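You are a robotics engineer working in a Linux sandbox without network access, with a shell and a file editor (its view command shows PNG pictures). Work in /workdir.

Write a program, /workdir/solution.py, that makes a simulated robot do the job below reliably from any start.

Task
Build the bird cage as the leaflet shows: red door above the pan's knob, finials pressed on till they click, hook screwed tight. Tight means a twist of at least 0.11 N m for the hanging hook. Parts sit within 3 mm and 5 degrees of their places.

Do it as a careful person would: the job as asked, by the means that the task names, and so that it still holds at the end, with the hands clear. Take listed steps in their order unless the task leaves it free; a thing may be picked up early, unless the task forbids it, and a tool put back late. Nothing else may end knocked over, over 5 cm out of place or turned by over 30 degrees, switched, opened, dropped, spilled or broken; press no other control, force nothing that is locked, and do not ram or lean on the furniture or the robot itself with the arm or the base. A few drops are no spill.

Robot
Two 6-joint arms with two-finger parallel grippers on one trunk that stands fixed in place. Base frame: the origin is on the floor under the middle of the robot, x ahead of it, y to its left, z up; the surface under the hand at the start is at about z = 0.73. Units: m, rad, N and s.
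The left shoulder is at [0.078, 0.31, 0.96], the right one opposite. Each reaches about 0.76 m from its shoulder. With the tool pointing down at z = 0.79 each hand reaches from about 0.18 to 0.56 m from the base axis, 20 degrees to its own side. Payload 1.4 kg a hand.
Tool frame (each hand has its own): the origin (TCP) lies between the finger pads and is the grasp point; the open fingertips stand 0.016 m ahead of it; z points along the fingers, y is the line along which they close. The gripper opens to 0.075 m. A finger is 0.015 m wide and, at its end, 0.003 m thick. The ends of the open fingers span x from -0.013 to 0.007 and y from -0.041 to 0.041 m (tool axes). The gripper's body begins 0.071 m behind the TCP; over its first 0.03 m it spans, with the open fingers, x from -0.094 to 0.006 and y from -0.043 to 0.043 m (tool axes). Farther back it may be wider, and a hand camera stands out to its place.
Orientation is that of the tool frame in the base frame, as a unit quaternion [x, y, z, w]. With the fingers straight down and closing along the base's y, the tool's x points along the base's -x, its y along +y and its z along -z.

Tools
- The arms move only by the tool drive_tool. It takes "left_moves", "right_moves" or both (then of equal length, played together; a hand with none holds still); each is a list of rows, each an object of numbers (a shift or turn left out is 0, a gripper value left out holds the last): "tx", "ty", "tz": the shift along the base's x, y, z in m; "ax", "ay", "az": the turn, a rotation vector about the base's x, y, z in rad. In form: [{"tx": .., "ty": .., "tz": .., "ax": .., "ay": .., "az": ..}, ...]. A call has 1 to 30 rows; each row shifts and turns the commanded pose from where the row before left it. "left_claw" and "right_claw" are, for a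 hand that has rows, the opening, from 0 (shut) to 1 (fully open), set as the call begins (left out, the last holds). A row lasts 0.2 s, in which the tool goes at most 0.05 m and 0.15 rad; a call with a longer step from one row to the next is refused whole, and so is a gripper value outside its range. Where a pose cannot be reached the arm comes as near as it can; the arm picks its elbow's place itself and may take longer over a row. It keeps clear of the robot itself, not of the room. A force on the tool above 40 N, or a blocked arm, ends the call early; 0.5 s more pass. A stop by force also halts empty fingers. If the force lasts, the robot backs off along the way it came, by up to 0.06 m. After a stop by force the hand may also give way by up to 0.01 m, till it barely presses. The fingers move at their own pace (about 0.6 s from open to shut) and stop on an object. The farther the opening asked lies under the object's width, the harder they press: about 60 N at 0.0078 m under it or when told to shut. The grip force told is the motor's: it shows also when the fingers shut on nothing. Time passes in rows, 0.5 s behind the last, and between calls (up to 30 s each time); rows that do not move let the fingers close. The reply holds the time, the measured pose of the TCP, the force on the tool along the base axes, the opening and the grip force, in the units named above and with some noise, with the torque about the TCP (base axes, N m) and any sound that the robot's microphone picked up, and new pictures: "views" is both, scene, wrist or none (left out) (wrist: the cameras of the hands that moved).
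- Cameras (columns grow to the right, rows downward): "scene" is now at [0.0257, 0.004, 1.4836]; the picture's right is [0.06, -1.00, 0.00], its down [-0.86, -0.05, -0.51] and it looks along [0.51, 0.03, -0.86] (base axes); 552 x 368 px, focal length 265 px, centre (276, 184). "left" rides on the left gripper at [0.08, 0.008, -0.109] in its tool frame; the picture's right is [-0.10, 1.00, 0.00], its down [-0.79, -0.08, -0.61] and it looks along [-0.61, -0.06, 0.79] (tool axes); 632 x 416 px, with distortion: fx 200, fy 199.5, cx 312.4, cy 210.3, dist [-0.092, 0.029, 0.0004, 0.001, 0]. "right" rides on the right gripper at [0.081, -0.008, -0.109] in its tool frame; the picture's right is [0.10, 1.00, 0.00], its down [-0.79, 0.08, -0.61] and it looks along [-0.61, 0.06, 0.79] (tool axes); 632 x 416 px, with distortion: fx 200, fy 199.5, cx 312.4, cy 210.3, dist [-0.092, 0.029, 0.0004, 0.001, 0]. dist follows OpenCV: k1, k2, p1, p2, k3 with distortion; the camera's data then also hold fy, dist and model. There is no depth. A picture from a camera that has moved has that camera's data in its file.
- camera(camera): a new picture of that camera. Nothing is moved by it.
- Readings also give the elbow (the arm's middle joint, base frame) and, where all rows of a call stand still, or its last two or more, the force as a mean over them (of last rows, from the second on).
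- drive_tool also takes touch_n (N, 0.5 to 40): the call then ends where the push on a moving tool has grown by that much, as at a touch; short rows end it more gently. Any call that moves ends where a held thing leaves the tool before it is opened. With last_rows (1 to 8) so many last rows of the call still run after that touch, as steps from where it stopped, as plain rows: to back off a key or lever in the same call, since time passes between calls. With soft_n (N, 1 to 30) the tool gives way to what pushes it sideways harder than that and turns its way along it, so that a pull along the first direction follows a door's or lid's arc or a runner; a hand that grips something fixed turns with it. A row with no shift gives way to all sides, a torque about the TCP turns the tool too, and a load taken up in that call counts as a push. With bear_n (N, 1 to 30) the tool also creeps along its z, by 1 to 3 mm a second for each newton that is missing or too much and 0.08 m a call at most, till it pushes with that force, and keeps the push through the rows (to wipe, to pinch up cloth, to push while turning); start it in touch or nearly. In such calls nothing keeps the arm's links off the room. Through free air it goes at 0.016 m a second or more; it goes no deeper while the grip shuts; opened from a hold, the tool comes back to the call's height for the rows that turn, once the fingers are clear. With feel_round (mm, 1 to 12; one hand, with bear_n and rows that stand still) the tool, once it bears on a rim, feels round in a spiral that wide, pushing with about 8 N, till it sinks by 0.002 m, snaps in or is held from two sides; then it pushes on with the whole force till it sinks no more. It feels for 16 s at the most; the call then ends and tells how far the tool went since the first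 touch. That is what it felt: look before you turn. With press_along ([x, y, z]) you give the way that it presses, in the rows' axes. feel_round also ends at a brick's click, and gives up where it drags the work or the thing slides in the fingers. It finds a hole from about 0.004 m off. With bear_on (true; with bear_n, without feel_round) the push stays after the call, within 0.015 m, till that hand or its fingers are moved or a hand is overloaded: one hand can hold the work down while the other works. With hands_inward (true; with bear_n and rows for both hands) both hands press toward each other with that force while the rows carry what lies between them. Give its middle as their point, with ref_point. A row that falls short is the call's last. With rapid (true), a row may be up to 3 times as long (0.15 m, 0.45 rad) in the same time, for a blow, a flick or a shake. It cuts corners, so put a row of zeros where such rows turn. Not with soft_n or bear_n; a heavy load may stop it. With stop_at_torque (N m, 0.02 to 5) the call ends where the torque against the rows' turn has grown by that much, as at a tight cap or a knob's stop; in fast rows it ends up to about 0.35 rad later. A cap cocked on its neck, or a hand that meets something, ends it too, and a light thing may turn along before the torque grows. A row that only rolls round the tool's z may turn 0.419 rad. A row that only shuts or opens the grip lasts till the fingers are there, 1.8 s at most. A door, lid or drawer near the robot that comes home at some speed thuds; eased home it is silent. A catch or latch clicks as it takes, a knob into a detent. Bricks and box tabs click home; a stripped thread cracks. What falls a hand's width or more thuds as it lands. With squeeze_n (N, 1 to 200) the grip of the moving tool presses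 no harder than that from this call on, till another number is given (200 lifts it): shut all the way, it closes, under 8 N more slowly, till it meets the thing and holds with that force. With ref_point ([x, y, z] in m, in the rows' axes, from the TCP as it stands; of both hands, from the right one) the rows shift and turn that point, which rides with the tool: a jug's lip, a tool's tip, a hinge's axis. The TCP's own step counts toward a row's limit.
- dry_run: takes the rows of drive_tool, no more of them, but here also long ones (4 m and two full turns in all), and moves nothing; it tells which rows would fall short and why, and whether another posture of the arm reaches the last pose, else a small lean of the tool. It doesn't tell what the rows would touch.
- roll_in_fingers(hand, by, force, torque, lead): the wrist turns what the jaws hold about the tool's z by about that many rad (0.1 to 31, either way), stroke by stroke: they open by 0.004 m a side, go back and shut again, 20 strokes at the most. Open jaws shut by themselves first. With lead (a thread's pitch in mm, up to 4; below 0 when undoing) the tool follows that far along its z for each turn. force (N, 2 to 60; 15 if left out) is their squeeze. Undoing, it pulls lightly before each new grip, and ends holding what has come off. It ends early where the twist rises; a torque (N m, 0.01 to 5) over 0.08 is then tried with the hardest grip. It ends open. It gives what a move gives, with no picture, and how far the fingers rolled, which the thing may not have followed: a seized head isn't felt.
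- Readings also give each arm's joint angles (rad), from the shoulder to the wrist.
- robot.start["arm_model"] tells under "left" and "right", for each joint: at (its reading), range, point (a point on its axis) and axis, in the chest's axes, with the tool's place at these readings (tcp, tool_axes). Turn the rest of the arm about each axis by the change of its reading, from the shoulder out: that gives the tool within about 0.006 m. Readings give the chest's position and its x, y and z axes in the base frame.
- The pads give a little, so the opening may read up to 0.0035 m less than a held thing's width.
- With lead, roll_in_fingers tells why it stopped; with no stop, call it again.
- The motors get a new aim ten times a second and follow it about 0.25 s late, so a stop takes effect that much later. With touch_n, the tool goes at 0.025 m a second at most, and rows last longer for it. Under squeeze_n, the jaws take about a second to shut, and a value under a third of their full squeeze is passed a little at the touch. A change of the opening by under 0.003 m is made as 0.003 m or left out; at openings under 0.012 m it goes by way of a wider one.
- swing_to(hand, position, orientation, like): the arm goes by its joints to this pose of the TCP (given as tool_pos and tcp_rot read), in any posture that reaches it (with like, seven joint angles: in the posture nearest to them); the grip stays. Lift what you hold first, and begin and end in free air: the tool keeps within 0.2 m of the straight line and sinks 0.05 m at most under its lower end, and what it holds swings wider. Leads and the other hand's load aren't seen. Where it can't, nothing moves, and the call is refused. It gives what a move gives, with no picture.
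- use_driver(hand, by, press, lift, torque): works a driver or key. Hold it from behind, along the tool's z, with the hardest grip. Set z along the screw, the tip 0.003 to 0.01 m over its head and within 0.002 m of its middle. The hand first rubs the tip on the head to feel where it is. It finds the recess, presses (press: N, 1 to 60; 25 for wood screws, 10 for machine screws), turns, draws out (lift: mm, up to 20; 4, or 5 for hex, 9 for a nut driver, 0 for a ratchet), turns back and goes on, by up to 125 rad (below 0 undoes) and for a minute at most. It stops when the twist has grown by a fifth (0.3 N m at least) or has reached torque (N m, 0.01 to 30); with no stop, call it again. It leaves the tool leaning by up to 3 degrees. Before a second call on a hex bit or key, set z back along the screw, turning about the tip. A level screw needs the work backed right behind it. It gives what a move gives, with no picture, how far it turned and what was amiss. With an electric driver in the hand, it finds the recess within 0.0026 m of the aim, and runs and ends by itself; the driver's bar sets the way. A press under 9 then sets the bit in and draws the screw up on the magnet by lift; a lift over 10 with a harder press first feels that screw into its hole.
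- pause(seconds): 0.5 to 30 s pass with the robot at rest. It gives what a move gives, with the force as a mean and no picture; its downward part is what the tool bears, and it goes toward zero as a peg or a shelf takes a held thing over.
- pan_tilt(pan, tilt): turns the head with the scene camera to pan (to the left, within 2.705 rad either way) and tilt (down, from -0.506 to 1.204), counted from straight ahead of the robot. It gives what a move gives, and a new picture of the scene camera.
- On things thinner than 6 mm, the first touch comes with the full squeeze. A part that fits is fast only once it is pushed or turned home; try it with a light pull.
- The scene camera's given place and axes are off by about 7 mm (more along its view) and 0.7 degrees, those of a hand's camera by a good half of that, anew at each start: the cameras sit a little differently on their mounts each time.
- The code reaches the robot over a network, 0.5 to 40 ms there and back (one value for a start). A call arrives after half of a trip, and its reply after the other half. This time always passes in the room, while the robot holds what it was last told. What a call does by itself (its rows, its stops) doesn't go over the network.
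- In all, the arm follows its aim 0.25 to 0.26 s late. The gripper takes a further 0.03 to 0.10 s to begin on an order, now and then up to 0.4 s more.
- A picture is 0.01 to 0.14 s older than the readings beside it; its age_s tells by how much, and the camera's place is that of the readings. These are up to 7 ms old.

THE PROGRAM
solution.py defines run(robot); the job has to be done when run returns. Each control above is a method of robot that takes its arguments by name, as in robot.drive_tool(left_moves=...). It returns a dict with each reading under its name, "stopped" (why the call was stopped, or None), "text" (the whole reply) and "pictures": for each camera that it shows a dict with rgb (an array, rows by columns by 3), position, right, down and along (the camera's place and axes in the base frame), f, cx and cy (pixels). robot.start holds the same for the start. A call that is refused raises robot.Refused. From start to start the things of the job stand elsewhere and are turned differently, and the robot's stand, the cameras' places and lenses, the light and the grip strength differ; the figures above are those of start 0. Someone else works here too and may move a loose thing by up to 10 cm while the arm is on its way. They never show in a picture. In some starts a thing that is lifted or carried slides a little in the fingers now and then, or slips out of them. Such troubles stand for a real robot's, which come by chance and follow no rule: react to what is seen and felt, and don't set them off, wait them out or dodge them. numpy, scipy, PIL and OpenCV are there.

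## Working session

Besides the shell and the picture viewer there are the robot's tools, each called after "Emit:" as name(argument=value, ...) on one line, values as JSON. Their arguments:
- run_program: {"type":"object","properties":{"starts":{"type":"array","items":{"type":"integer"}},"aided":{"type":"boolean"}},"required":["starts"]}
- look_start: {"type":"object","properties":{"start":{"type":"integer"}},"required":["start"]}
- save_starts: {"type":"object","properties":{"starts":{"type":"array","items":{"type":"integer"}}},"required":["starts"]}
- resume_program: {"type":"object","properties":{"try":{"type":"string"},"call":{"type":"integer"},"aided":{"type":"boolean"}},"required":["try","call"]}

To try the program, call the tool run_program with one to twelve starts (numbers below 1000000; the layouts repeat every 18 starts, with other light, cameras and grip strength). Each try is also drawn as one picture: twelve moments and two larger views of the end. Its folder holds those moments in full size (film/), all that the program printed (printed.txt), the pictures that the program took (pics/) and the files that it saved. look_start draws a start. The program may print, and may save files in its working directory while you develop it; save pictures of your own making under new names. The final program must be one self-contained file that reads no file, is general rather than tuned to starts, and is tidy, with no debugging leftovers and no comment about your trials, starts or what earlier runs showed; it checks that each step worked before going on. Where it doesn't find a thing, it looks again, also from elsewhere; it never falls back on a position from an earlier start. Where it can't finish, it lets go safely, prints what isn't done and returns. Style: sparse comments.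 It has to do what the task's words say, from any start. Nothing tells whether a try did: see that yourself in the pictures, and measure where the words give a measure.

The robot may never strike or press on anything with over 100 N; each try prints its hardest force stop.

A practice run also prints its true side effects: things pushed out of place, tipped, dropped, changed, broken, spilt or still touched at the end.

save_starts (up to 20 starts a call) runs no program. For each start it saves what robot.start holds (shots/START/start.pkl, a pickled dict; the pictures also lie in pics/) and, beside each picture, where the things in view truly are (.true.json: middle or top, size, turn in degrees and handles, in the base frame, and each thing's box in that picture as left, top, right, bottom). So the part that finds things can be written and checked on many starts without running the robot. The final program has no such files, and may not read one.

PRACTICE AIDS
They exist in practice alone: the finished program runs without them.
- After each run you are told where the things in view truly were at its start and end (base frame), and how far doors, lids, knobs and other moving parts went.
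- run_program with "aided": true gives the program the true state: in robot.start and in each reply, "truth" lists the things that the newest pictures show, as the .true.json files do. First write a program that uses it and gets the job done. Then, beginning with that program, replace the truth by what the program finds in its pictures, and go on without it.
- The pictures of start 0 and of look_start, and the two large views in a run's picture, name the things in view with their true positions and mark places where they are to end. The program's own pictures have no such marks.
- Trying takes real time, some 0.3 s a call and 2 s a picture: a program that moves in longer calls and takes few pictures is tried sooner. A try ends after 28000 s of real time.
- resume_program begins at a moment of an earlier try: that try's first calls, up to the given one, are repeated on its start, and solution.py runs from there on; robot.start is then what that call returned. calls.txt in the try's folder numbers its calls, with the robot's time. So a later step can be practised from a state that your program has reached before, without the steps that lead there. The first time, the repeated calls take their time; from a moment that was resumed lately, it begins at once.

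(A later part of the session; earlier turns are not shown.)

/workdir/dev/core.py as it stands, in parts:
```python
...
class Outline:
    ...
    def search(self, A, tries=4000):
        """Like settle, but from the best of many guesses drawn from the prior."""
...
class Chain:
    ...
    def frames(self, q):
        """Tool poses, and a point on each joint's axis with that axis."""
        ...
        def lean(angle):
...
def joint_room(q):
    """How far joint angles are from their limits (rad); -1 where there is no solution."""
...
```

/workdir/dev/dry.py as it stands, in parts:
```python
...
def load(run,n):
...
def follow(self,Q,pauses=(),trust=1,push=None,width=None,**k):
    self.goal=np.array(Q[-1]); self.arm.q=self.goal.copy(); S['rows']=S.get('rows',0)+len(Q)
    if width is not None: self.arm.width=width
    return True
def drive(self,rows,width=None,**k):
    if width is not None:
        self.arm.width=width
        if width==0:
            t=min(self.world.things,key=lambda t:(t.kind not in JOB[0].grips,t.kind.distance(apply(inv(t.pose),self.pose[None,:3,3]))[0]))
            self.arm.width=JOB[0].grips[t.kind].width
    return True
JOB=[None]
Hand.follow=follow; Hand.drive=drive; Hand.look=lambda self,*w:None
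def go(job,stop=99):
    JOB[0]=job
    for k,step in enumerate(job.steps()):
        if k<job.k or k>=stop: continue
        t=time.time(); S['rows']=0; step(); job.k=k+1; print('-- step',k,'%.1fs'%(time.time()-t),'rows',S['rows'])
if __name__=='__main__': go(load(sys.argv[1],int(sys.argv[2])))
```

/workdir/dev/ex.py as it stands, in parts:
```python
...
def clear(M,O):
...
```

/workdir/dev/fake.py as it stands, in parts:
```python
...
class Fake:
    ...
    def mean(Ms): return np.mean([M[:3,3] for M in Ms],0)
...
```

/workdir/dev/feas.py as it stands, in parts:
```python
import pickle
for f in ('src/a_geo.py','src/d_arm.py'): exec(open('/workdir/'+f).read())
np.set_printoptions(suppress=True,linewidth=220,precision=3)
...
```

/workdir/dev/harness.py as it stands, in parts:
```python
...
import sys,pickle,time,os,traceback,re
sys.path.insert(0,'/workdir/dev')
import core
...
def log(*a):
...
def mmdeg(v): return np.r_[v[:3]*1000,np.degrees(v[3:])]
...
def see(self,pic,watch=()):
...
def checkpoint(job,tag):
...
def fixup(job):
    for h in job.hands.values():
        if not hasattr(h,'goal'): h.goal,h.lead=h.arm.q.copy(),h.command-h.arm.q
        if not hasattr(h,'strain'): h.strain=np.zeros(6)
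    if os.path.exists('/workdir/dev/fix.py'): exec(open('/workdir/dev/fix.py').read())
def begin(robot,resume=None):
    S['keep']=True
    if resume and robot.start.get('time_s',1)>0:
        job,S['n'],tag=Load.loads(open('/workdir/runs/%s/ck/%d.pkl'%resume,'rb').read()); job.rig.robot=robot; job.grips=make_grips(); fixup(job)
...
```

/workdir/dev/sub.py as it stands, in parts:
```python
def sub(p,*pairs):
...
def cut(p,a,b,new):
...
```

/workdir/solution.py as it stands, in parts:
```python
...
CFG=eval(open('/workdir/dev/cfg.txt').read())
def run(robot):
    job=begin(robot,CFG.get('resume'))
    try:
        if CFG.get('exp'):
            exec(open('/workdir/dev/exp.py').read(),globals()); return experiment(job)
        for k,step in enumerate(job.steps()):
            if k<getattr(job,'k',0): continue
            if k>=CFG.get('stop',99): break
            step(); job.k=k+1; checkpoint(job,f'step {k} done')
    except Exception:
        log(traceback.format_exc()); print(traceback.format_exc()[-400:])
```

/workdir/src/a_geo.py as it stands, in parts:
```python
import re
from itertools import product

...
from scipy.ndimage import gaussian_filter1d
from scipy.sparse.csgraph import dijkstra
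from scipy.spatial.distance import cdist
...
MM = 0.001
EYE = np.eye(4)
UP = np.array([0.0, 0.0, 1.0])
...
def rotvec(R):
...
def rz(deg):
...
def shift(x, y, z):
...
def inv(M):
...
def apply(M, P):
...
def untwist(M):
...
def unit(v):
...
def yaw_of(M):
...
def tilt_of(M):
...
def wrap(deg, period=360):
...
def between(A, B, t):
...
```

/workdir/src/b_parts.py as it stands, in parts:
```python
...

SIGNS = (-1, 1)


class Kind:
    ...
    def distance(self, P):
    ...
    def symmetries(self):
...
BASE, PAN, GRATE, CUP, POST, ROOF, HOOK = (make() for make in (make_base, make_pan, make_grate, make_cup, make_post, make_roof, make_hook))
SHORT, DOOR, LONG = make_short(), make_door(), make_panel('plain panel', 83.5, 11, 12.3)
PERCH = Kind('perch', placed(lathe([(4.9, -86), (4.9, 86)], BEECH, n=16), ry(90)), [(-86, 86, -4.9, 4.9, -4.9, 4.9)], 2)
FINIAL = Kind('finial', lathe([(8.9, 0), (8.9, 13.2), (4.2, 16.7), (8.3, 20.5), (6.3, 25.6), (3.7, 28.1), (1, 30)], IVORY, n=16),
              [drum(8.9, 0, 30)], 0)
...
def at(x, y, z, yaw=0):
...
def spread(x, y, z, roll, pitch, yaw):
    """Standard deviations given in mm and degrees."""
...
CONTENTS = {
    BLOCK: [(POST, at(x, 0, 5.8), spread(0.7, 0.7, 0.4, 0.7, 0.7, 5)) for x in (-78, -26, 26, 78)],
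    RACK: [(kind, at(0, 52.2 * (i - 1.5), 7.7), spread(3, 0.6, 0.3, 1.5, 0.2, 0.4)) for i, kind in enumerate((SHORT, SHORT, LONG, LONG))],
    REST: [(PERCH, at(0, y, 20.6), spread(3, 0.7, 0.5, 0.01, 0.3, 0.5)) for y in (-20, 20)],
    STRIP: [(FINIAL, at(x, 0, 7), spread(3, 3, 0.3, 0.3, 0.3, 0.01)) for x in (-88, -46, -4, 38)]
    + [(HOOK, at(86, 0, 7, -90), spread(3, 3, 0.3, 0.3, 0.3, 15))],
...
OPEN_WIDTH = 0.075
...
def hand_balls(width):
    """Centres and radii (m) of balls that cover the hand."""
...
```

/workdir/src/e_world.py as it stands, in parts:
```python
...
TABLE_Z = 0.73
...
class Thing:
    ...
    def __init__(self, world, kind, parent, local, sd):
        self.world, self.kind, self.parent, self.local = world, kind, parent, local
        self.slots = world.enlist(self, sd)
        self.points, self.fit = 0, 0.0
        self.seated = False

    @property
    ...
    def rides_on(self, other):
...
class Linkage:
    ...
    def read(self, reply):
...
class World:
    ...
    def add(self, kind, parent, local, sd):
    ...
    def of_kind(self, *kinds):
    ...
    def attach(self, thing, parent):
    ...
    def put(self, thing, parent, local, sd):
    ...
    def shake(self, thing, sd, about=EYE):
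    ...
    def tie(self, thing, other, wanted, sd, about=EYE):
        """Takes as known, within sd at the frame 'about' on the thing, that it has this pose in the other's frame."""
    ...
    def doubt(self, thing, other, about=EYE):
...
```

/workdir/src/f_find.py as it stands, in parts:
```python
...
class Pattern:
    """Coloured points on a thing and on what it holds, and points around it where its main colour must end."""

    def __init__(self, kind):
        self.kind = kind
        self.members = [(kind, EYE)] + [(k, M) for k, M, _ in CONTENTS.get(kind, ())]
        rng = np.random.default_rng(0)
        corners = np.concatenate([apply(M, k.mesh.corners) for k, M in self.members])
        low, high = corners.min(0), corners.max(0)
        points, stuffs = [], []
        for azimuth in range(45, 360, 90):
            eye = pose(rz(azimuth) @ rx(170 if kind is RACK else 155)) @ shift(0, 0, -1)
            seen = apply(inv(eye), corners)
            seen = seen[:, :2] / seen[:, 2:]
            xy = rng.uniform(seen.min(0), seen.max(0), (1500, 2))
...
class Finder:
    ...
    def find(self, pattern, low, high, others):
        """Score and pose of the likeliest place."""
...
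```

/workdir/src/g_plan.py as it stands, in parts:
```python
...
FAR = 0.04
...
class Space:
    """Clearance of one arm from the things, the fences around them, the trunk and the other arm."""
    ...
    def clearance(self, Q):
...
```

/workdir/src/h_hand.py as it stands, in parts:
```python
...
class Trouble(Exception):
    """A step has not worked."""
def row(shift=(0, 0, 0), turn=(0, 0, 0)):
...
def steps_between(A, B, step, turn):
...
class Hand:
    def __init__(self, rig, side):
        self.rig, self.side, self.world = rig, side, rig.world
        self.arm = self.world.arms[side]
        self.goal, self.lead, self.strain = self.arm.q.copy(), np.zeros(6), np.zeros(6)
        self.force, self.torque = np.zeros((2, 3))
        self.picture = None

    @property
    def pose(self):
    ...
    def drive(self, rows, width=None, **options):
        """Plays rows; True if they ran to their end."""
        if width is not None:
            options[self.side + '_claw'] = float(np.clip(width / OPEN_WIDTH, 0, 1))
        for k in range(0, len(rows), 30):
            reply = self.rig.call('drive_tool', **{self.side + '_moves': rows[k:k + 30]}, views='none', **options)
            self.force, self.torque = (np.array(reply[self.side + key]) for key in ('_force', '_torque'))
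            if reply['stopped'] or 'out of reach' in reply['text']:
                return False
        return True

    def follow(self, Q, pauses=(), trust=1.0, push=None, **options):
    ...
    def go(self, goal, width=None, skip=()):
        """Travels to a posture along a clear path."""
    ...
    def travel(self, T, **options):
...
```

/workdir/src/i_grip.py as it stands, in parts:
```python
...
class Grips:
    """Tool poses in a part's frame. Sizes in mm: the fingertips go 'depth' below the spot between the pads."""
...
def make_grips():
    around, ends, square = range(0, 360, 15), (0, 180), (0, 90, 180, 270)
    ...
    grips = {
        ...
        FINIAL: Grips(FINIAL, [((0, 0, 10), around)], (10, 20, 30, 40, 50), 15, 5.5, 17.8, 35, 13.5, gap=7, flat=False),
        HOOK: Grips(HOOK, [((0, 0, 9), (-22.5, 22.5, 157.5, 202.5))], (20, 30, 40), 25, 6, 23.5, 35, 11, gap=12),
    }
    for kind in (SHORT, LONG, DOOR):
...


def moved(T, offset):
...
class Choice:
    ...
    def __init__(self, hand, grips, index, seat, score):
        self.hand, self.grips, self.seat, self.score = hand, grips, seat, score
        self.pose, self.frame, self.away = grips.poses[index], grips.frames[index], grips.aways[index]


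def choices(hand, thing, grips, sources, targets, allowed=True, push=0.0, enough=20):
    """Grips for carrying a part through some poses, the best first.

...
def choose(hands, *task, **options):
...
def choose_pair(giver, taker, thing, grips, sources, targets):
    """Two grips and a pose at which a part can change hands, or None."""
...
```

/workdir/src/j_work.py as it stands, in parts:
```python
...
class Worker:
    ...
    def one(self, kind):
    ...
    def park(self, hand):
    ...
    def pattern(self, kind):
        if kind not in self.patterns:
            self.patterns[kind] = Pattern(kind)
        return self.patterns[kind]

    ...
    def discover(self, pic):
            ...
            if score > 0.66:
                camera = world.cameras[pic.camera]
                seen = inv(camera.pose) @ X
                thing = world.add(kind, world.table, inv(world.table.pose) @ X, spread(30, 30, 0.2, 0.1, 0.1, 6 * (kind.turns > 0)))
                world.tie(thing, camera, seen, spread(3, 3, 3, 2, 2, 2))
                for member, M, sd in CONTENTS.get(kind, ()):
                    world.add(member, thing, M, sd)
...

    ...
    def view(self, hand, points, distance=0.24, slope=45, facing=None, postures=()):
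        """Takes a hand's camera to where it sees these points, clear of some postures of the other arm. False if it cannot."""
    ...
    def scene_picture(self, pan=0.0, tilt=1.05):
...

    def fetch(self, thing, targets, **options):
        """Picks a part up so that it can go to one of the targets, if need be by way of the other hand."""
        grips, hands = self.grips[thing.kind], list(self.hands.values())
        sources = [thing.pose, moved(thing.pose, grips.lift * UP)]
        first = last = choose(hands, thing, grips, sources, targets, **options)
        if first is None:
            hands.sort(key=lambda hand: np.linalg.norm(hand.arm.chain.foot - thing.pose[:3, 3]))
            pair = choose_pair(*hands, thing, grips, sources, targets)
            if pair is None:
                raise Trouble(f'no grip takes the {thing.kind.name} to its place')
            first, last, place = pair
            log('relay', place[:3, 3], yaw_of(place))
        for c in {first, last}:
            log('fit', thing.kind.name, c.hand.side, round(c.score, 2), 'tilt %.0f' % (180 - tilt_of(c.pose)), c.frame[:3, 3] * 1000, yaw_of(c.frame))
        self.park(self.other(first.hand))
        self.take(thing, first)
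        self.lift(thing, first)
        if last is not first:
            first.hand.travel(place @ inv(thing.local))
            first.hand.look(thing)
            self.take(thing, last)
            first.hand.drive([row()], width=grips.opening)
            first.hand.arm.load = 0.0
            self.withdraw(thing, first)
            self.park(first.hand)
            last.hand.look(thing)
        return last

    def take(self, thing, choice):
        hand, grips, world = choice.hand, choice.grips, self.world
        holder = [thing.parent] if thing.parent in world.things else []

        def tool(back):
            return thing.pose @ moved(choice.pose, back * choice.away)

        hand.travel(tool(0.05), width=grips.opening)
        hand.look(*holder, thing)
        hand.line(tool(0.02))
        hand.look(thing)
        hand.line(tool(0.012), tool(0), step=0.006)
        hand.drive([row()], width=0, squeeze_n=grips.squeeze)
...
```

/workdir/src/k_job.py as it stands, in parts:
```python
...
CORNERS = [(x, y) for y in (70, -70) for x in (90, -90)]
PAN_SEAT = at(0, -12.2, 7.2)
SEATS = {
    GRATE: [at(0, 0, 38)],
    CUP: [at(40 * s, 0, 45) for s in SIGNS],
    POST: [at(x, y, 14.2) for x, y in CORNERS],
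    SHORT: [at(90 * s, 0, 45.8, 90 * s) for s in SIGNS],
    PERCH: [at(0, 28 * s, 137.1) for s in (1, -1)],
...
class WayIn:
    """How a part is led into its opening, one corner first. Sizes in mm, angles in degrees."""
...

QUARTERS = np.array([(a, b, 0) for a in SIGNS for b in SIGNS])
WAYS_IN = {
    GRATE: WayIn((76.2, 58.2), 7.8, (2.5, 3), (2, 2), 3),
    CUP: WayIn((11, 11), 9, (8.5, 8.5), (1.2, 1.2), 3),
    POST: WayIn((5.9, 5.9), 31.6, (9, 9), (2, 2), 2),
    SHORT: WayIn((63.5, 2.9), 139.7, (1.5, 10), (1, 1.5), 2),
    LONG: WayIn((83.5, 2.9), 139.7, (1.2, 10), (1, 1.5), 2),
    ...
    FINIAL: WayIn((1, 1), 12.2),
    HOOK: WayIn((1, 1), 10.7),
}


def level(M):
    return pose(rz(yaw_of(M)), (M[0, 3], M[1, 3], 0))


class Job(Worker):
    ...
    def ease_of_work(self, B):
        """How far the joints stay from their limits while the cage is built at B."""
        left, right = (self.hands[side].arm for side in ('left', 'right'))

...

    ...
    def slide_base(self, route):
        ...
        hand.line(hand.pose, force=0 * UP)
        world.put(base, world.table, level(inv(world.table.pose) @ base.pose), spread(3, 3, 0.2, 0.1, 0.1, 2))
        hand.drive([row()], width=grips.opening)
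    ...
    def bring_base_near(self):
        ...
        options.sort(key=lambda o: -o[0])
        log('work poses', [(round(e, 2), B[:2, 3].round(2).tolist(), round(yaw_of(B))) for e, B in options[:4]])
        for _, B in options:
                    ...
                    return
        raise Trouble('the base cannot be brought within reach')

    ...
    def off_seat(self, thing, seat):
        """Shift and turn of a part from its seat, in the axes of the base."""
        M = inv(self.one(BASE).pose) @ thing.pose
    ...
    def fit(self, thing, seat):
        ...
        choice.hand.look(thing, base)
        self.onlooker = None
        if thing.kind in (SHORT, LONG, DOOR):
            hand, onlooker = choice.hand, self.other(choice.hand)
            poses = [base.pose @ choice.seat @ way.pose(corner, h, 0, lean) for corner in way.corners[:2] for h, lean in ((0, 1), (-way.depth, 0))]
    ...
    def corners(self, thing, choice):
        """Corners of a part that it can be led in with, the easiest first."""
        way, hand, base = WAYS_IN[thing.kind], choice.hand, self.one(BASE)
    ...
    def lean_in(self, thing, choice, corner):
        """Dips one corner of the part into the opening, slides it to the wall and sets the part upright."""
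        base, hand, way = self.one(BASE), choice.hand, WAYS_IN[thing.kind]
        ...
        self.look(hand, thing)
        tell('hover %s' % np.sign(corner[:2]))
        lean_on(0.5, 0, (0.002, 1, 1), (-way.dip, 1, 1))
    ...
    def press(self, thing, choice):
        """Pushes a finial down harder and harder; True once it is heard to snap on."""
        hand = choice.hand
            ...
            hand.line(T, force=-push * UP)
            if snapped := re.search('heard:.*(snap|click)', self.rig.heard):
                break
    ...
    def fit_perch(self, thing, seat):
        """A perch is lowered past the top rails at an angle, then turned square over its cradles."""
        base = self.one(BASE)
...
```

```bash
cd /workdir && cp -r src /tmp/src_before && python3 - <<'E'
import sys; sys.path.insert(0,'/workdir/dev')
from sub import *
# ---- hand
sub('h_hand.py',"        self.picture = None\n\n","        self.picture = self.held = self.choice = None\n        self.grip_width = 0.0\n\n",
"""            if reply['stopped'] or 'out of reach' in reply['text']:
                return False
        return True
""","""            if self.held and self.arm.width < self.grip_width - 0.003:
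                self.lose()
            if reply['stopped'] or 'out of reach' in reply['text']:
                return False
        return True

    def shut(self, squeeze=200):
        self.drive([row()], width=0, squeeze_n=squeeze)
        self.grip_width = self.arm.width

    def open(self, width):
        self.held, self.arm.load = None, 0.0
        self.drive([row()], width=width)

    def lose(self):
        thing, self.held, self.arm.load = self.held, None, 0.0
        self.goal, self.strain = self.arm.q.copy(), np.zeros(6)
        self.world.attach(thing, self.world.table)
        thing.astray = True
        raise Trouble(f'the {thing.kind.name} slipped out')
""")
sub('e_world.py',"        self.seated = False\n","        self.seated = self.astray = False\n")
sub('i_grip.py',"[((0, 0, 9), (-22.5, 22.5, 157.5, 202.5))], (20, 30, 40), 25, 6, 23.5, 35, 11, gap=12)","[((0, 0, 10.5), (-20, 0, 20, 160, 180, 200))], (20, 30, 40), 25, 6, 26, 35, 11, gap=10, flat=False)")
# ---- floor planner
s=open('src/g_plan.py').read()
s+='''

class Floor:
    """Where the base can be slid to between the other things, on a grid of places and turns."""

    CELL = 0.002

    def __init__(self, world, base, front, ignored=()):
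        free = np.ones((500, 500), np.uint8)
        obstacles = [(t.kind, t.pose) for t in world.things if not t.rides_on(base) and t not in ignored]
        for kind, M in obstacles + [(kind, EYE) for kind in world.fences]:
            for centre, half in zip(kind.centres, kind.halves):
                cv2.fillConvexPoly(free, cv2.convexHull(self.cells(apply(M, centre + half * list(product(SIGNS, repeat=3))))), 0)
        self.field = cv2.distanceTransform(free, cv2.DIST_L2, 5) * self.CELL
        points = np.concatenate([apply(inv(base.pose) @ t.pose, t.kind.points) for t in world.things if t.rides_on(base)])
        hull = cv2.convexHull(points[:, :2].astype(np.float32))[:, 0]
        rim = [np.linspace(a, b, 2 + int(np.linalg.norm(b - a) / 0.012)) for a, b in zip(hull, np.roll(hull, 1, 0))]
        self.rim, self.front, self.here = np.pad(np.concatenate(rim), ((0, 0), (0, 1))), front, base.pose

    def cells(self, P):
        return np.clip(np.rint((P[..., :2] + (0, 0.5)) / self.CELL), 0, 499).astype(np.int32)

    def room(self, P):
        """Least distance of some points from the other things."""
        column, line = np.moveaxis(self.cells(P), -1, 0)
        return self.field[line, column].min(-1)

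    def gap(self, B):
        overhang = self.front - 0.015 - apply(B, QUARTERS * BASE.high)[:, 0].min()
        return min(self.room(apply(B, self.rim)), -overhang)

    def explore(self):
        """Poses that the base can reach with some room around it, as (effort, node), the easiest first."""
        x, y, z = self.here[:3, 3]
        xs, ys = x + 0.01 * np.arange(round((0.36 - x) / 0.01), 8), y + 0.01 * np.arange(-16, 17)
        places = np.stack(np.meshgrid(xs, ys, [z], indexing='ij'), -1).reshape(-1, 1, 3)
        turns, gaps = np.arange(0, 360, 7.5), []
        for yaw in turns:
            nearest = places[:, 0, 0] + (QUARTERS * BASE.high @ rz(yaw).T)[:, 0].min()
            gaps.append(np.minimum(self.room(places + self.rim @ rz(yaw).T), nearest + 0.015 - self.front))
        self.nodes = np.array([(*place[0], yaw) for yaw in turns for place in places])
        self.gaps = np.concatenate(gaps)
        index = np.arange(len(self.nodes)).reshape(len(turns), len(xs), len(ys))
        start = index[round(yaw_of(self.here) / 7.5) % len(turns), np.abs(xs - x).argmin(), 16]
        pairs = [(index, np.roll(index, 1, 0)), (index[:, 1:], index[:, :-1]), (index[..., 1:], index[..., :-1])]
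        a, b = np.concatenate([np.reshape(pair, (2, -1)) for pair in pairs], 1)
        gap = np.minimum(self.gaps[a], self.gaps[b])
        keep = gap >= min(0.002, self.gaps[start])
        graph = coo_matrix((1 + (0.012 / np.maximum(gap[keep], 0.001)) ** 2, (a[keep], b[keep])), (index.size,) * 2)
        effort, self.before = dijkstra(graph, False, start, return_predecessors=True)
        return [(effort[k], k) for k in np.argsort(effort) if effort[k] < 3000 and self.gaps[k] > 0.012]

    def pose(self, node):
        return pose(rz(self.nodes[node, 3]), self.nodes[node, :3])

    def route(self, node):
        """Poses at short intervals along a straightened way to a node."""
        path = [node]
        while self.before[path[0]] >= 0:
            path.insert(0, self.before[path[0]])
        route = [self.here]
        while len(path) > 1 or len(route) == 1:
            for k in range(len(path) - 1, -1, -1):
                way = [between(route[-1], self.pose(path[k]), t) for t in np.linspace(0, 1, k + 3)[1:]]
                if k <= 1 or min(map(self.gap, way)) >= min(self.gaps[path[:k + 1]].min(), 0.014) - 0.002:
                    break
            count = steps_between(route[-1], way[-1], 0.04, 0.27)
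            route, path = route + [between(route[-1], way[-1], (i + 1) / count) for i in range(count)], path[k:]
        return route[1:]
'''
open('src/g_plan.py','w').write(s)
sub('a_geo.py',"from scipy.sparse.csgraph","from scipy.sparse import coo_matrix\nfrom scipy.sparse.csgraph","from itertools import product","from functools import partial\nfrom itertools import product")
sub('b_parts.py',"SIGNS = (-1, 1)\n","SIGNS = (-1, 1)\nQUARTERS = np.array([(a, b, 0) for a in SIGNS for b in SIGNS])\n")
# ---- worker
cut('j_work.py',"    def fetch(self, thing, targets, **options):",None,'''    def fetch(self, thing, targets, **options):
        """Picks a part up so that it can go to one of the targets, if need be by way of the other hand or the table."""
        grips, hands = self.grips[thing.kind], list(self.hands.values())
        for hand in hands:
            if hand.held is thing:
                return self.hand_on(thing, hand, targets)
        sources = [thing.pose, moved(thing.pose, self.lift_height(thing) * UP)]
        first = choose(hands, thing, grips, sources, targets, **options)
        if first:
            self.pick_up(thing, first)
            return first
        hands.sort(key=lambda hand: np.linalg.norm(hand.arm.chain.foot - thing.pose[:3, 3]))
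        pair = choose_pair(*hands, thing, grips, sources, targets) if thing.kind not in (PAN, ROOF) else None
        if pair is None:
            self.shift_on_table(thing, sources, targets, **options)
            return self.fetch(thing, targets, **options)
        first, first.next = pair[0], pair[1:]
        self.pick_up(thing, first)
        return self.hand_on(thing, first.hand, targets)

    def hand_on(self, thing, giver, targets):
        """Passes a part to the other hand if its grip was chosen for that."""
        first = giver.choice
        if first.next is None:
            return first
        last, place = first.next
        log('relay', place[:3, 3], yaw_of(place))
        giver.travel(place @ inv(thing.local))
        giver.look(thing)
        self.take(thing, last)
        giver.open(first.grips.opening)
        self.withdraw(thing, first)
        self.park(giver)
        last.hand.look(thing)
        return last

    def shift_on_table(self, thing, sources, targets, **options):
        """Sets a part down anew, so that a grip can take it to one of the targets."""
        grips, hands, table = self.grips[thing.kind], self.hands.values(), self.world.table
        others = [t for t in self.world.things if t is not thing]
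        places = []
        for x, y, yaw in product(range(-120, 121, 20), range(-120, 121, 20), range(0, 360 // (thing.kind.turns or 360), 30)):
            X = pose(rz(yaw_of(thing.pose) + yaw), (*thing.pose[:2, 3] + (x * MM, y * MM), table.pose[2, 3] - thing.kind.low[2]))
            P = apply(X, thing.kind.points[::2])
            if thing.kind is not POST and P[:, 0].min() > self.front - 0.03:
                places.append((min(self.room_for(P, others), 0.015) - 0.0001 * np.hypot(x, y), yaw, X))
        tried = Counter()
        for room, yaw, X in sorted(places, key=lambda p: -p[0]):
            tried[yaw] += 1
            there = [X, moved(X, grips.lift * UP)]
            if room > -0.005 and tried[yaw] <= 5 and choose(hands, thing, grips, there, targets, **options):
                choice = choose(hands, thing, grips, sources, [(X, there)])
                if choice:
                    self.pick_up(thing, choice)
                    return self.set_down(thing, choice, table, inv(table.pose) @ X)
        raise Trouble(f'no grip takes the {thing.kind.name} to its place')

    @staticmethod
    def room_for(P, others):
        gap = FAR
        for other in others:
            local = apply(inv(other.pose), P)
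            local = local[np.maximum(other.kind.low - local, local - other.kind.high).max(1) < gap]
            gap = min(gap, other.kind.distance(local).min(initial=FAR))
        return gap

    def lift_height(self, thing):
        grips = self.grips[thing.kind]
        return max(grips.lift, grips.entry + 0.03) if thing.parent is self.one(BASE) else grips.lift

    def pick_up(self, thing, choice):
        log('fit', thing.kind.name, choice.hand.side, round(choice.score, 2), 'tilt %.0f' % (180 - tilt_of(choice.pose)), choice.frame[:3, 3] * 1000, yaw_of(choice.frame))
        hand, height = choice.hand, self.lift_height(thing)
        self.park(self.other(hand))
        self.take(thing, choice)
        hand.line(moved(hand.pose, height * UP), step=0.008)
        hand.look(thing)

    def take(self, thing, choice):
        hand, grips, world = choice.hand, choice.grips, self.world
        holder = [thing.parent] if thing.parent in world.things else []

        def tool(back):
            return thing.pose @ moved(choice.pose, back * choice.away)

        hand.travel(tool(0.05), width=grips.opening)
        hand.look(*holder, thing)
        self.expect(thing)
        hand.line(tool(0.02))
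        hand.look(thing)
        hand.line(tool(0.012), tool(0), step=0.006)
        hand.shut(grips.squeeze)
        extra = hand.arm.width - grips.width
        if not max(-0.005, 0.001 - grips.width) < extra < (0.009 if thing.kind is BASE else 0.003):
            hand.open(grips.opening)
            self.withdraw(thing, choice)
            thing.astray = not isinstance(thing.parent, Linkage)
            raise Trouble(f'missed the {thing.kind.name}')
        if not isinstance(thing.parent, Linkage):
            thing.home = thing.parent, thing.local
        world.attach(thing, hand.arm)
        world.shake(thing, spread(0.6, 2, 0.4, 1.5, 0.7, 3 if grips.flat else 0.7), choice.frame)
        world.tie(thing, hand.arm, inv(choice.pose), spread(99, max(0.3, extra / MM), 99, 0.4, 99, 0.3 if grips.flat else 99), choice.frame)
        hand.held, hand.choice, hand.arm.load = thing, choice, thing.kind.mass * (thing.kind is not BASE)

    @staticmethod
    def expect(thing):
        """Checks that the last picture showed a thing where it should be."""
        if thing.points >= 15 and thing.fit < 0.3 and not isinstance(thing.parent, Linkage):
            thing.astray = True
            raise Trouble(f'the {thing.kind.name} is not where it was')

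    def set_down(self, thing, choice, parent, local):
        hand, place = choice.hand, parent.pose @ local
        hand.travel(moved(place, choice.grips.lift * UP) @ inv(thing.local))
        hand.look(thing)
        hand.line(moved(place, 0.008 * UP) @ inv(thing.local), step=0.008)
        hand.line(place @ inv(thing.local), step=0.004, force=-1.0 * UP)
        self.let_go(thing, choice, parent)
        hand.look(thing)

    def let_go(self, thing, choice, parent):
        choice.hand.line(choice.hand.pose)
        self.world.attach(thing, parent)
        choice.hand.open(choice.grips.opening)
        self.world.shake(thing, spread(0.7, 0.7, 0.7, 0.7, 0.7, 0.7))
        self.withdraw(thing, choice)

    def withdraw(self, thing, choice):
        hand = choice.hand
        hand.line(moved(hand.pose, 0.045 * thing.pose[:3, :3] @ choice.away), step=0.01)

    # ---- after a trouble

    def find_again(self, thing, pic):
        """Looks for a thing, or for its holder, around the place where it was."""
        world, finder = self.world, Finder(self.world, pic)
        holders = [thing.parent] if thing.parent in world.things and thing.parent.kind in CONTENTS else []
        for sought in holders + [thing]:
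            members = [(t.kind, inv(sought.pose) @ t.pose) for t in world.things if t.rides_on(sought)]
            if sought is thing:
                members = [(thing.kind, shift(0, 0, -thing.kind.low[2]))] + members[1:]
            place = sought.pose[:2, 3]
            score, X = finder.find(Pattern(members), place - 0.13, place + 0.13, [t for t in world.things if not t.rides_on(sought)])[:2]
            log('find again', sought.kind.name, pic.camera, round(score, 2), None if X is None else X[:3, 3] * 1000)
            if score > 0.66:
                self.locate(sought, X @ members[0][1], pic)
                world.see(pic)
                if thing.fit > 0.4:
                    thing.astray = False
                    return

    def locate(self, thing, X, pic):
        world, camera = self.world, self.world.cameras[pic.camera]
        world.put(thing, world.table, inv(world.table.pose) @ X, spread(30, 30, 0.2, 0.1, 0.1, 6 * (thing.kind.turns > 0)))
        world.tie(thing, camera, inv(camera.pose) @ X, spread(3, 3, 3, 2, 2, 2))

    def recover(self):
        """Takes the empty hands out of the way and looks for whatever has gone astray."""
        for hand in self.hands.values():
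            if not hand.held:
                self.park(hand)
        for thing in [t for t in self.world.things if t.astray]:
            hands = sorted((h for h in self.hands.values() if not h.held), key=lambda h: np.linalg.norm(h.arm.chain.foot - thing.pose[:3, 3]))
            spot = np.r_[thing.pose[:2, 3], TABLE_Z]
            for hand, slope in [(None, 0)] + [(hand, slope) for slope in (65, 45) for hand in hands]:
                if hand is None:
                    pic = self.scene_picture()
                    self.world.see(pic)
                elif self.view(hand, spot + 0.05 * QUARTERS, 0.3, slope):
                    hand.look()
                    pic = hand.picture
                else:
                    continue
                self.find_again(thing, pic)
                if hand:
                    self.park(hand)
                if not thing.astray:
                    break
            else:
                raise Trouble(f'the {thing.kind.name} is nowhere to be seen')
''')
sub('j_work.py',"""                camera = world.cameras[pic.camera]
                seen = inv(camera.pose) @ X
                thing = world.add(kind, world.table, inv(world.table.pose) @ X, spread(30, 30, 0.2, 0.1, 0.1, 6 * (kind.turns > 0)))
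                world.tie(thing, camera, seen, spread(3, 3, 3, 2, 2, 2))
""","""                thing = world.add(kind, world.table, EYE, np.zeros(6))
                self.locate(thing, X, pic)
""","Pattern(kind)","Pattern([(kind, EYE)] + [member[:2] for member in CONTENTS.get(kind, ())])")
sub('f_find.py',"""    def __init__(self, kind):
        self.kind = kind
        self.members = [(kind, EYE)] + [(k, M) for k, M, _ in CONTENTS.get(kind, ())]
""","""    def __init__(self, members):
        self.members = members
        self.kind = kind = members[0][0]
""")
sub('i_grip.py',"grips.aways[index]\n\n\ndef choices","grips.aways[index]\n        self.next = None\n\n\ndef choices")
sub('e_world.py',"        self.seated = self.astray = False\n","        self.seated = self.astray = False\n        self.home = None\n")
sub('a_geo.py',"from functools","from collections import Counter\nfrom functools")
E
cat > /tmp/k_tail.py <<'E'
def level(M):
    return pose(rz(yaw_of(M)), M[:3, 3])


def pan_drawn(out, up=0):
    return at(0, -out, up) @ PAN_SEAT


class Job(Worker):
    onlooker = None

    # ---- base and pan

    def ease_of_work(self, B):
        """How far the joints stay from their limits while the cage is built at B."""
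        left, right = (self.hands[side].arm for side in ('left', 'right'))

        def room(arm, kind, seats, heading=None):
            grips = self.grips[kind]
            G = grips.poses if heading is None else grips.poses[grips.frames[:, 0, 0] * heading > 0.5]
            T = np.array([B @ seat @ G for seat in seats])
            return np.minimum(*(joint_room(arm.reach(moved(T, h * UP))) for h in (0, grips.entry + 0.025))).max()

        rooms = [room(left, POST, [seat]) for seat in SEATS[POST]] + [room(left, k, SEATS[k]) for k in (LONG, DOOR)]
        rooms += [room(right, FINIAL, [seat]) for seat in SEATS[FINIAL]] + [room(right, k, SEATS[k]) for k in (ROOF, HOOK)]
        rooms += [max(min(room(left, SHORT, [a], 1), room(right, SHORT, [b], -1)) for a, b in (SEATS[SHORT], SEATS[SHORT][::-1]))]
        return min(rooms) + 0.3 * np.mean(np.minimum(rooms, 0.4))

    def slide_base(self, route):
        """Grips a wall of the base and slides it over the table, as far along a route as one grip allows."""
        base, world = self.one(BASE), self.world
        for count in range(len(route), 0, -1):
            if choice := choose(self.hands.values(), base, self.grips[BASE], [base.pose], [(None, route[:count][::-1])]):
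                break
        else:
            raise Trouble('no hand can slide the base')
        hand = choice.hand
        self.park(self.other(hand))
        self.take(base, choice)
        try:
            for X in route[:count] + route[count - 1:count]:
                hand.line(X @ inv(level(base.pose)) @ hand.aimed, step=0.008, force=0 * UP)
                world.shake(base, spread(1, 1, 0.5, 0.7, 0.7, 1.5), choice.frame)
                world.tie(base, world.table, at(0, 0, 0) @ inv(world.table.pose) @ level(base.pose), spread(99, 99, 99, 0.2, 0.2, 99))
                hand.look(base)
                log('slid', mmdeg(untwist(inv(X) @ base.pose)), hand.force)
                if np.linalg.norm((hand.aimed - hand.pose)[:3, 3]) > 0.03:
                    raise Trouble('the base is stuck')
        finally:
            hand.line(hand.pose, force=0 * UP)
            place = level(inv(world.table.pose) @ base.pose)
            world.put(base, world.table, moved(place, -place[2, 3] * UP), spread(3, 3, 0.2, 0.1, 0.1, 2))
            hand.open(choice.grips.opening)
            self.withdraw(base, choice)
        hand.look(*(t for t in world.things if t.rides_on(base)))
        self.expect(base)

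    def pan_has_way(self, B, floor):
        """Whether the pan could be slid into a base that stands at B."""
        poses = np.array([B @ pan_drawn(out) for out in (34, 95, 158)])
        reach = max(joint_room(hand.arm.reach(poses[:, None] @ self.grips[PAN].poses)).min(0).max() for hand in self.hands.values())
        return reach > 0.12 and floor.room(np.concatenate([apply(X, PAN.points) for X in poses])) > 0.006

    def turn_base(self):
        """Makes the base's slot face free table."""
        base = self.one(BASE)
        for _ in range(5):
            lane, floor = Floor(self.world, base, self.front, [self.one(PAN)]), Floor(self.world, base, self.front)
            if abs(wrap(yaw_of(base.pose) + 90)) < 20 and self.pan_has_way(base.pose, lane):
                return
            nodes = (node for _, node in floor.explore() if floor.nodes[node, 3] == 270 and self.pan_has_way(floor.pose(node), lane))
            node = next(nodes, None)
            if node is None:
                break
            self.slide_base(floor.route(node))
        raise Trouble('there is no room to slide the pan in')

    def bring_base_near(self):
        base = self.one(BASE)
        for _ in range(4):
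            floor = Floor(self.world, base, self.front)
            eases = {node: self.ease_of_work(floor.pose(node)) - 2e-5 * effort for effort, node in floor.explore()
                     if floor.nodes[node, 0] < 0.5 and abs(floor.nodes[node, 1]) < 0.08 and floor.nodes[node, 3] in (262.5, 270, 277.5)}
            if not eases:
                break
            best = max(eases, key=eases.get)
            log('work pose', floor.nodes[best], round(eases[best], 3), round(self.ease_of_work(base.pose), 3))
            if self.ease_of_work(base.pose) > eases[best] - 0.03:
                return
            self.slide_base(floor.route(best))
        if self.ease_of_work(base.pose) < 0.1:
            raise Trouble('the base cannot be brought within reach')

    def fit_pan(self):
        base, pan = self.one(BASE), self.one(PAN)
        if not pan.rides_on(self.world.table) and not isinstance(pan.parent, Linkage):
            return
        if not isinstance(pan.parent, Linkage):
            self.turn_base()
        choice = self.fetch(pan, [(PAN_SEAT, [base.pose @ pan_drawn(*p) for p in ((34, 1), (95, 2), (158, 3), (158, 30))])])
        hand = choice.hand

        def tool(out, up):
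            return base.pose @ pan_drawn(out, up) @ inv(pan.local)

        hand.travel(tool(158, 30))
        hand.look(pan, base)
        self.expect(base)
        for _ in range(4):
            for out in (152, 146):
                hand.line(tool(out, 3))
                hand.look(pan, base)
            for out, up in ((110, 2), (34, 1)):
                hand.line(tool(out, up), step=0.005, touch_n=6)
                hand.look(pan, base)
                off = self.off_seat(pan, pan_drawn(out))
                log('pan off', mmdeg(off))
                if abs(off[1]) > 0.015:
                    break
            else:
                self.let_go(pan, choice, base)
                return hand.look(base, pan)
            hand.line(tool(156, 3), step=0.006)
        raise Trouble('the pan does not go into its slot')

    def push_pan(self):
        """Pushes the pan home by its knob with shut fingers."""
        base, pan, world = self.one(BASE), self.one(PAN), self.world
        poke = Grips(PAN, [((0, -106, 9), range(0, 360, 30))], (0, 15, 30, 45), 15, 6, 0, 0, 0, gap=0)
        choice = choose(self.hands.values(), pan, poke, [pan.pose], [(None, [base.pose @ pan_drawn(-10)])])
        if choice is None:
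            raise Trouble("no hand reaches the pan's knob")
        hand = choice.hand
        self.park(self.other(hand))
        hand.travel(pan.pose @ moved(choice.pose, 0.04 * choice.away), width=0)
        hand.look(base, pan)
        hand.line(pan.pose @ choice.pose, step=0.008)
        gap = PAN.distance(apply(inv(pan.pose) @ hand.pose, hand_balls(0)[:, :3])).min()
        inward = base.pose[:3, 1]
        hand.line(moved(hand.pose, (gap - self.off_seat(pan, PAN_SEAT)[1] + 0.004) * inward), step=0.004, touch_n=6)
        world.shake(base, spread(2, 3, 0, 0, 0, 1))
        world.put(pan, base, PAN_SEAT, spread(1, 3, 0.3, 0.2, 0.2, 0.7))
        hand.line(moved(hand.pose, -0.01 * inward), moved(hand.pose, 0.05 * UP - 0.025 * inward))
        hand.look(base, pan)
        log('pan off', mmdeg(self.off_seat(pan, PAN_SEAT)), mmdeg(world.doubt(pan, base)))
        if pan.fit < 0.3 or self.off_seat(pan, PAN_SEAT)[1] < -0.002:
            raise Trouble('the pan is not home')
        pan.seated = base.seated = True

    # ---- parts that go in from above

    def off_seat(self, thing, seat):
        """Shift and turn of a part from its seat, in the axes of the base."""
        M = inv(self.one(BASE).pose) @ thing.pose
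        return np.r_[M[:3, 3] - seat[:3, 3], rotvec(M[:3, :3] @ seat[:3, :3].T)]

    def look(self, hand, thing):
        for eye in (hand, self.onlooker):
            if eye:
                eye.look(self.one(BASE), thing)

    def fit(self, thing, seat):
        base, way = self.one(BASE), WAYS_IN[thing.kind]
        targets = [(seat @ turn, [moved(base.pose @ seat @ turn, h * UP) for h in (0, way.depth / 2, way.depth + 0.03)])
                   for turn in thing.kind.symmetries()]
        choice = self.fetch(thing, targets, push=30 * (thing.kind is FINIAL))
        hand, seat = choice.hand, choice.seat

        def tool(height):
            return base.pose @ shift(0, 0, height) @ seat @ inv(thing.local)

        hand.travel(tool(way.depth + 0.03))
        self.look(hand, thing)
        if thing.kind in (SHORT, LONG, DOOR):
            self.call_onlooker(thing, choice)
        checkpoint(self, 'hover')
        for corner in (self.corners(thing, choice) * 6)[:6]:
            if self.lean_in(thing, choice, corner):
                hand.line(tool(0), step=0.005, force=-1.0 * UP, touch_n=5)
                self.look(hand, thing)
                log('down', mmdeg(self.off_seat(thing, seat)))
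                if self.press(thing, choice) if thing.kind is FINIAL else self.off_seat(thing, seat)[2] < 0.003:
                    return self.release(thing, choice, seat)
            hand.line(tool(way.depth + 0.008), step=0.005)
        raise Trouble(f'the {thing.kind.name} does not go in')

    def call_onlooker(self, thing, choice):
        """A hand sees its own panel only edge-on, so the other hand's camera watches the grooves."""
        hand, onlooker, way = choice.hand, self.other(choice.hand), WAYS_IN[thing.kind]
        seat = self.one(BASE).pose @ choice.seat
        poses = [seat @ way.pose(corner, h, 0, lean) for corner in way.corners[:2] for h, lean in ((0, 1), (-way.depth, 0))]
        postures = [q for q in hand.arm.reach(np.array(poses) @ inv(thing.local)) if joint_room(q) > 0]
        if self.view(onlooker, apply(seat, way.corners + (way.depth + 0.01) * UP), 0.21, 20, seat[:3, 1], postures):
            self.onlooker = onlooker
            onlooker.look(thing, self.one(BASE))

    def corners(self, thing, choice):
        """Corners of a part that it can be led in with, the easiest first."""
        way, hand, base = WAYS_IN[thing.kind], choice.hand, self.one(BASE)
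        space, found = Space(self.world, hand.arm, choice.grips.opening, [thing], np.zeros((0, 3))), []
        for corner in way.corners:
            Q = hand.arm.reach(np.array([base.pose @ choice.seat @ way.pose(corner, h, 0, 1) @ inv(thing.local) for h in (0.01, -0.004)]))
            if joint_room(Q).min() > 0.03:
                found.append((min(joint_room(Q).min(), 0.2) + 20 * min(space.clearance(Q).min(), 0.008), corner))
        return [corner for _, corner in sorted(found, key=lambda f: -f[0])]

    def lean_in(self, thing, choice, corner):
        """Dips one corner of the part into the opening, slides it to the wall and sets the part upright."""
        base, hand, way = self.one(BASE), choice.hand, WAYS_IN[thing.kind]

        def tool(*state):
            return base.pose @ choice.seat @ way.pose(corner, *state) @ inv(thing.local)

        def lean_on(down, sideways, *states):
            force = (base.pose @ choice.seat)[:3, :3] @ unit(np.sign(corner) * way.back) * sideways - down * UP
            hand.line(*(tool(*state) for state in states), step=0.003, force=force, point=apply(thing.local, corner * (corner[0] < 0.05, 1, 1)))

        def tell(tag):
            M = inv(choice.seat) @ inv(base.pose) @ thing.pose
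            p = (apply(M, corner) - corner - way.depth * UP) * 1000 * (np.sign(corner) + UP)
            log('  ', tag, p, np.degrees(rotvec(M[:3, :3])), hand.force)

        hand.line(tool(way.above, 1, 1), step=0.008)
        self.look(hand, thing)
        tell('hover %s' % np.sign(corner[:2]))
        lean_on(0.5, 0, (0.002, 1, 1), (-way.dip, 1, 1))
        tell('dip')
        if way.lean.any():
            lean_on(0.9, 0.7, (-way.dip, 0, 1))
            tell('slid')
            lean_on(1.6, 0.3, *[(-way.dip - 0.004 * t, 0, 1 - t) for t in (1 / 3, 2 / 3, 1)])
            tell('up')
        lean_on(1, 0, (-way.dip - 0.004, 0, 0))
        self.look(hand, thing)
        tell('seen')
        lowest = inv(choice.seat) @ inv(base.pose) @ thing.pose
        return apply(lowest, way.corners)[:, 2].max() < way.depth - 0.002

    def press(self, thing, choice):
        """Pushes a finial down harder and harder; True once it is heard to snap on."""
        hand = choice.hand
        self.rig.heard, T = '', hand.pose
        for push in range(8, 33, 4):
            hand.line(T, force=-push * UP)
            if snapped := re.search('heard:.*(snap|click)', self.rig.heard):
                break
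        hand.line(T, force=0 * UP)
        log('  pressed', push, bool(snapped), mmdeg(self.off_seat(thing, choice.seat)))
        return bool(snapped)

    def release(self, thing, choice, seat):
        base = self.one(BASE)
        self.let_go(thing, choice, base)
        self.look(choice.hand, thing)
        off = self.off_seat(thing, seat)
        log('seated', thing.kind.name, mmdeg(off), mmdeg(self.world.doubt(thing, base)))
        if thing.kind is not FINIAL:
            self.expect(thing)
            if (np.abs(off) > spread(5, 5, 4, 5, 5, 5 if thing.kind.turns else 180)).any():
                raise Trouble(f'the {thing.kind.name} does not sit right')
        self.world.tie(thing, base, seat, spread(0.8, 0.8, 0.8, 0.7, 0.7, 1))
        thing.seated = True

    def fit_perch(self, thing, seat):
        """A perch is lowered past the top rails at an angle, then turned square over its cradles."""
        base = self.one(BASE)
        ways = [[shift(0, 0, h) @ seat for h in (0, 0.018)] + [at(0, 0, z, yaw) for z in (156, 185, 230)] for yaw in (-20, 20)]
        choice = self.fetch(thing, [([X @ turn for X in way], [base.pose @ X @ turn for X in way]) for way in ways for turn in PERCH.symmetries()])
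        hand, way = choice.hand, choice.seat

        def tool(X):
            return base.pose @ X @ inv(thing.local)

        hand.travel(tool(way[4]))
        hand.look(thing, base)
        for _ in range(3):
            for X in (shift(0, 0, 0.012) @ way[3], way[2], way[1]):
                hand.line(tool(X), step=0.005, touch_n=5)
                hand.look(thing, base)
                log('perch', mmdeg(self.off_seat(thing, X)))
            hand.line(tool(way[0]), step=0.004, force=-0.7 * UP)
            hand.look(thing, base)
            off = self.off_seat(thing, way[0])
            log('down', mmdeg(off))
            if off[2] + 0.08 * abs(off[4]) < 0.004:
                return self.release(thing, choice, way[0])
            hand.line(*map(tool, way[1:]), step=0.005)
        raise Trouble('the perch does not drop into its cradles')

    # ---- the hook

    def fit_hook(self, thing, seat):
        base = self.one(BASE)
        if thing.parent is not self.one(ROOF):
            starts = [seat @ at(0, 0, 11, yaw) for yaw in range(0, 360, 15)]
            targets = [(X, [base.pose @ X @ at(0, 0, h, yaw) for h, yaw in ((0, 0), (30, 0), (0, -60), (0, -120))]) for X in starts]
            self.screwing = self.fetch(thing, targets)
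            self.start_thread(thing, self.screwing)
        self.screw_down(thing, self.screwing)
        self.withdraw(thing, self.screwing)
        thing.seated = True

    def start_thread(self, thing, choice):
        """Sets the nut on the stud and turns it under a light push until it has sunk onto the thread."""
        roof, hand = self.one(ROOF), choice.hand
        yaw = yaw_of(inv(roof.pose) @ self.one(BASE).pose @ choice.seat)

        def tool(height, turn):
            return roof.pose @ at(0, 0, height, yaw - turn) @ inv(thing.local)

        hand.travel(tool(STUD_TOP + 30, 0))
        hand.look(thing, roof)
        checkpoint(self, 'hover')
        for _ in range(5):
            hand.line(tool(STUD_TOP + 5, 0), step=0.008)
            hand.look(thing, roof)
            hand.line(tool(STUD_TOP - 1, 0), step=0.003, force=-1.0 * UP)
            hand.line(*(tool(STUD_TOP - 3, turn) for turn in range(20, 121, 20)), force=-1.5 * UP)
            hand.look(thing, roof)
            M = inv(roof.pose) @ thing.pose
            log('thread', M[:3, 3] * 1000)
            if M[2, 3] < (STUD_TOP - 2) * MM and np.linalg.norm(M[:2, 3]) < 0.004:
                hand.line(hand.pose, force=0 * UP)
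                self.world.put(thing, roof, at(0, 0, M[2, 3] / MM, yaw_of(M)), spread(0.2, 0.2, 0.7, 0.2, 0.2, 3))
                return hand.open(choice.grips.opening)
            hand.line(*(tool(STUD_TOP + 5, turn) for turn in (120, 60)))
        raise Trouble('the hook does not go onto its stud')

    def screw_down(self, thing, choice):
        """Turns the nut in strokes, taking it each time with its ring along the fingers, until it is tight."""
        roof, hand, world = self.one(ROOF), choice.hand, self.world
        G = shift(*choice.frame[:3, 3]) @ inv(choice.frame) @ choice.pose

        def tool(heading):
            return roof.pose @ at(0, 0, thing.local[2, 3] / MM, heading) @ G

        def heading():
            return middle + wrap(yaw_of(inv(roof.pose) @ hand.pose @ inv(G)) - middle)

        def arc(end):
            return [tool(a) for a in np.linspace(heading(), end, 8)[1:]]

        middle = yaw_of(inv(roof.pose) @ self.one(BASE).pose @ choice.seat @ choice.frame) - 60
        headings = middle + np.arange(-100, 101, 5)
        headings = headings[joint_room(hand.arm.reach(np.array([tool(a) for a in headings]))) > 0.06]
        if np.linalg.norm((hand.pose - tool(heading()))[:3, 3]) > 0.01:
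            hand.travel(moved(tool(middle), 0.07 * UP), width=choice.grips.opening)
            hand.line(tool(middle), step=0.008)
        snug = False
        for _ in range(60):
            hand.look(roof)
            log('screw', thing.local[:3, 3] * 1000, round(yaw_of(thing.local)), thing.fit, snug)
            if thing.fit < 0.3:
                thing.astray = True
                raise Trouble('the hook has come off its stud')
            hand.line(*arc(headings[np.abs(wrap(headings - yaw_of(thing.local), 180)) < 33][-1]), turn=0.13)
            hand.shut(200 if snug else 20)
            start, twist = heading(), 0.0
            if snug:
                for k, end in enumerate(np.arange(start - 2, max(start - 32, headings[0]), -2)):
                    hand.line(tool(end), force=0 * UP)
                    twist = hand.torque[2]
                    log('  twist', k, twist)
                    if twist > TIGHT or (k > 3 and twist < 0.05):
                        break
                snug = twist >= 0.05
            else:
                push = 1.5 if thing.local[2, 3] > (STUD_TOP - 5) * MM else 0
                snug = not hand.line(*arc(headings[0]), turn=0.1, force=-push * UP, stop_at_torque=0.11)
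            hand.line(hand.pose, force=0 * UP)
            turned = start - heading()
            thing.local = thing.local @ at(0, 0, -PITCH * turned / 360, -turned)
            world.shake(thing, spread(0, 0, 0.2, 0, 0, 8))
            hand.open(choice.grips.opening)
            if twist > TIGHT:
                hand.look(roof)
                log('tight', thing.local[:3, 3] * 1000, twist)
                if thing.local[2, 3] < (BOSS_TOP + 2) * MM:
                    return
                raise Trouble('the hook binds before it is down')
        raise Trouble('the hook does not get tight')

    # ---- the whole job

    def fit_next(self, kind, seat):
        """Fits the part of this kind that is already in hand, else the loose one nearest to the middle."""
        self.onlooker = None
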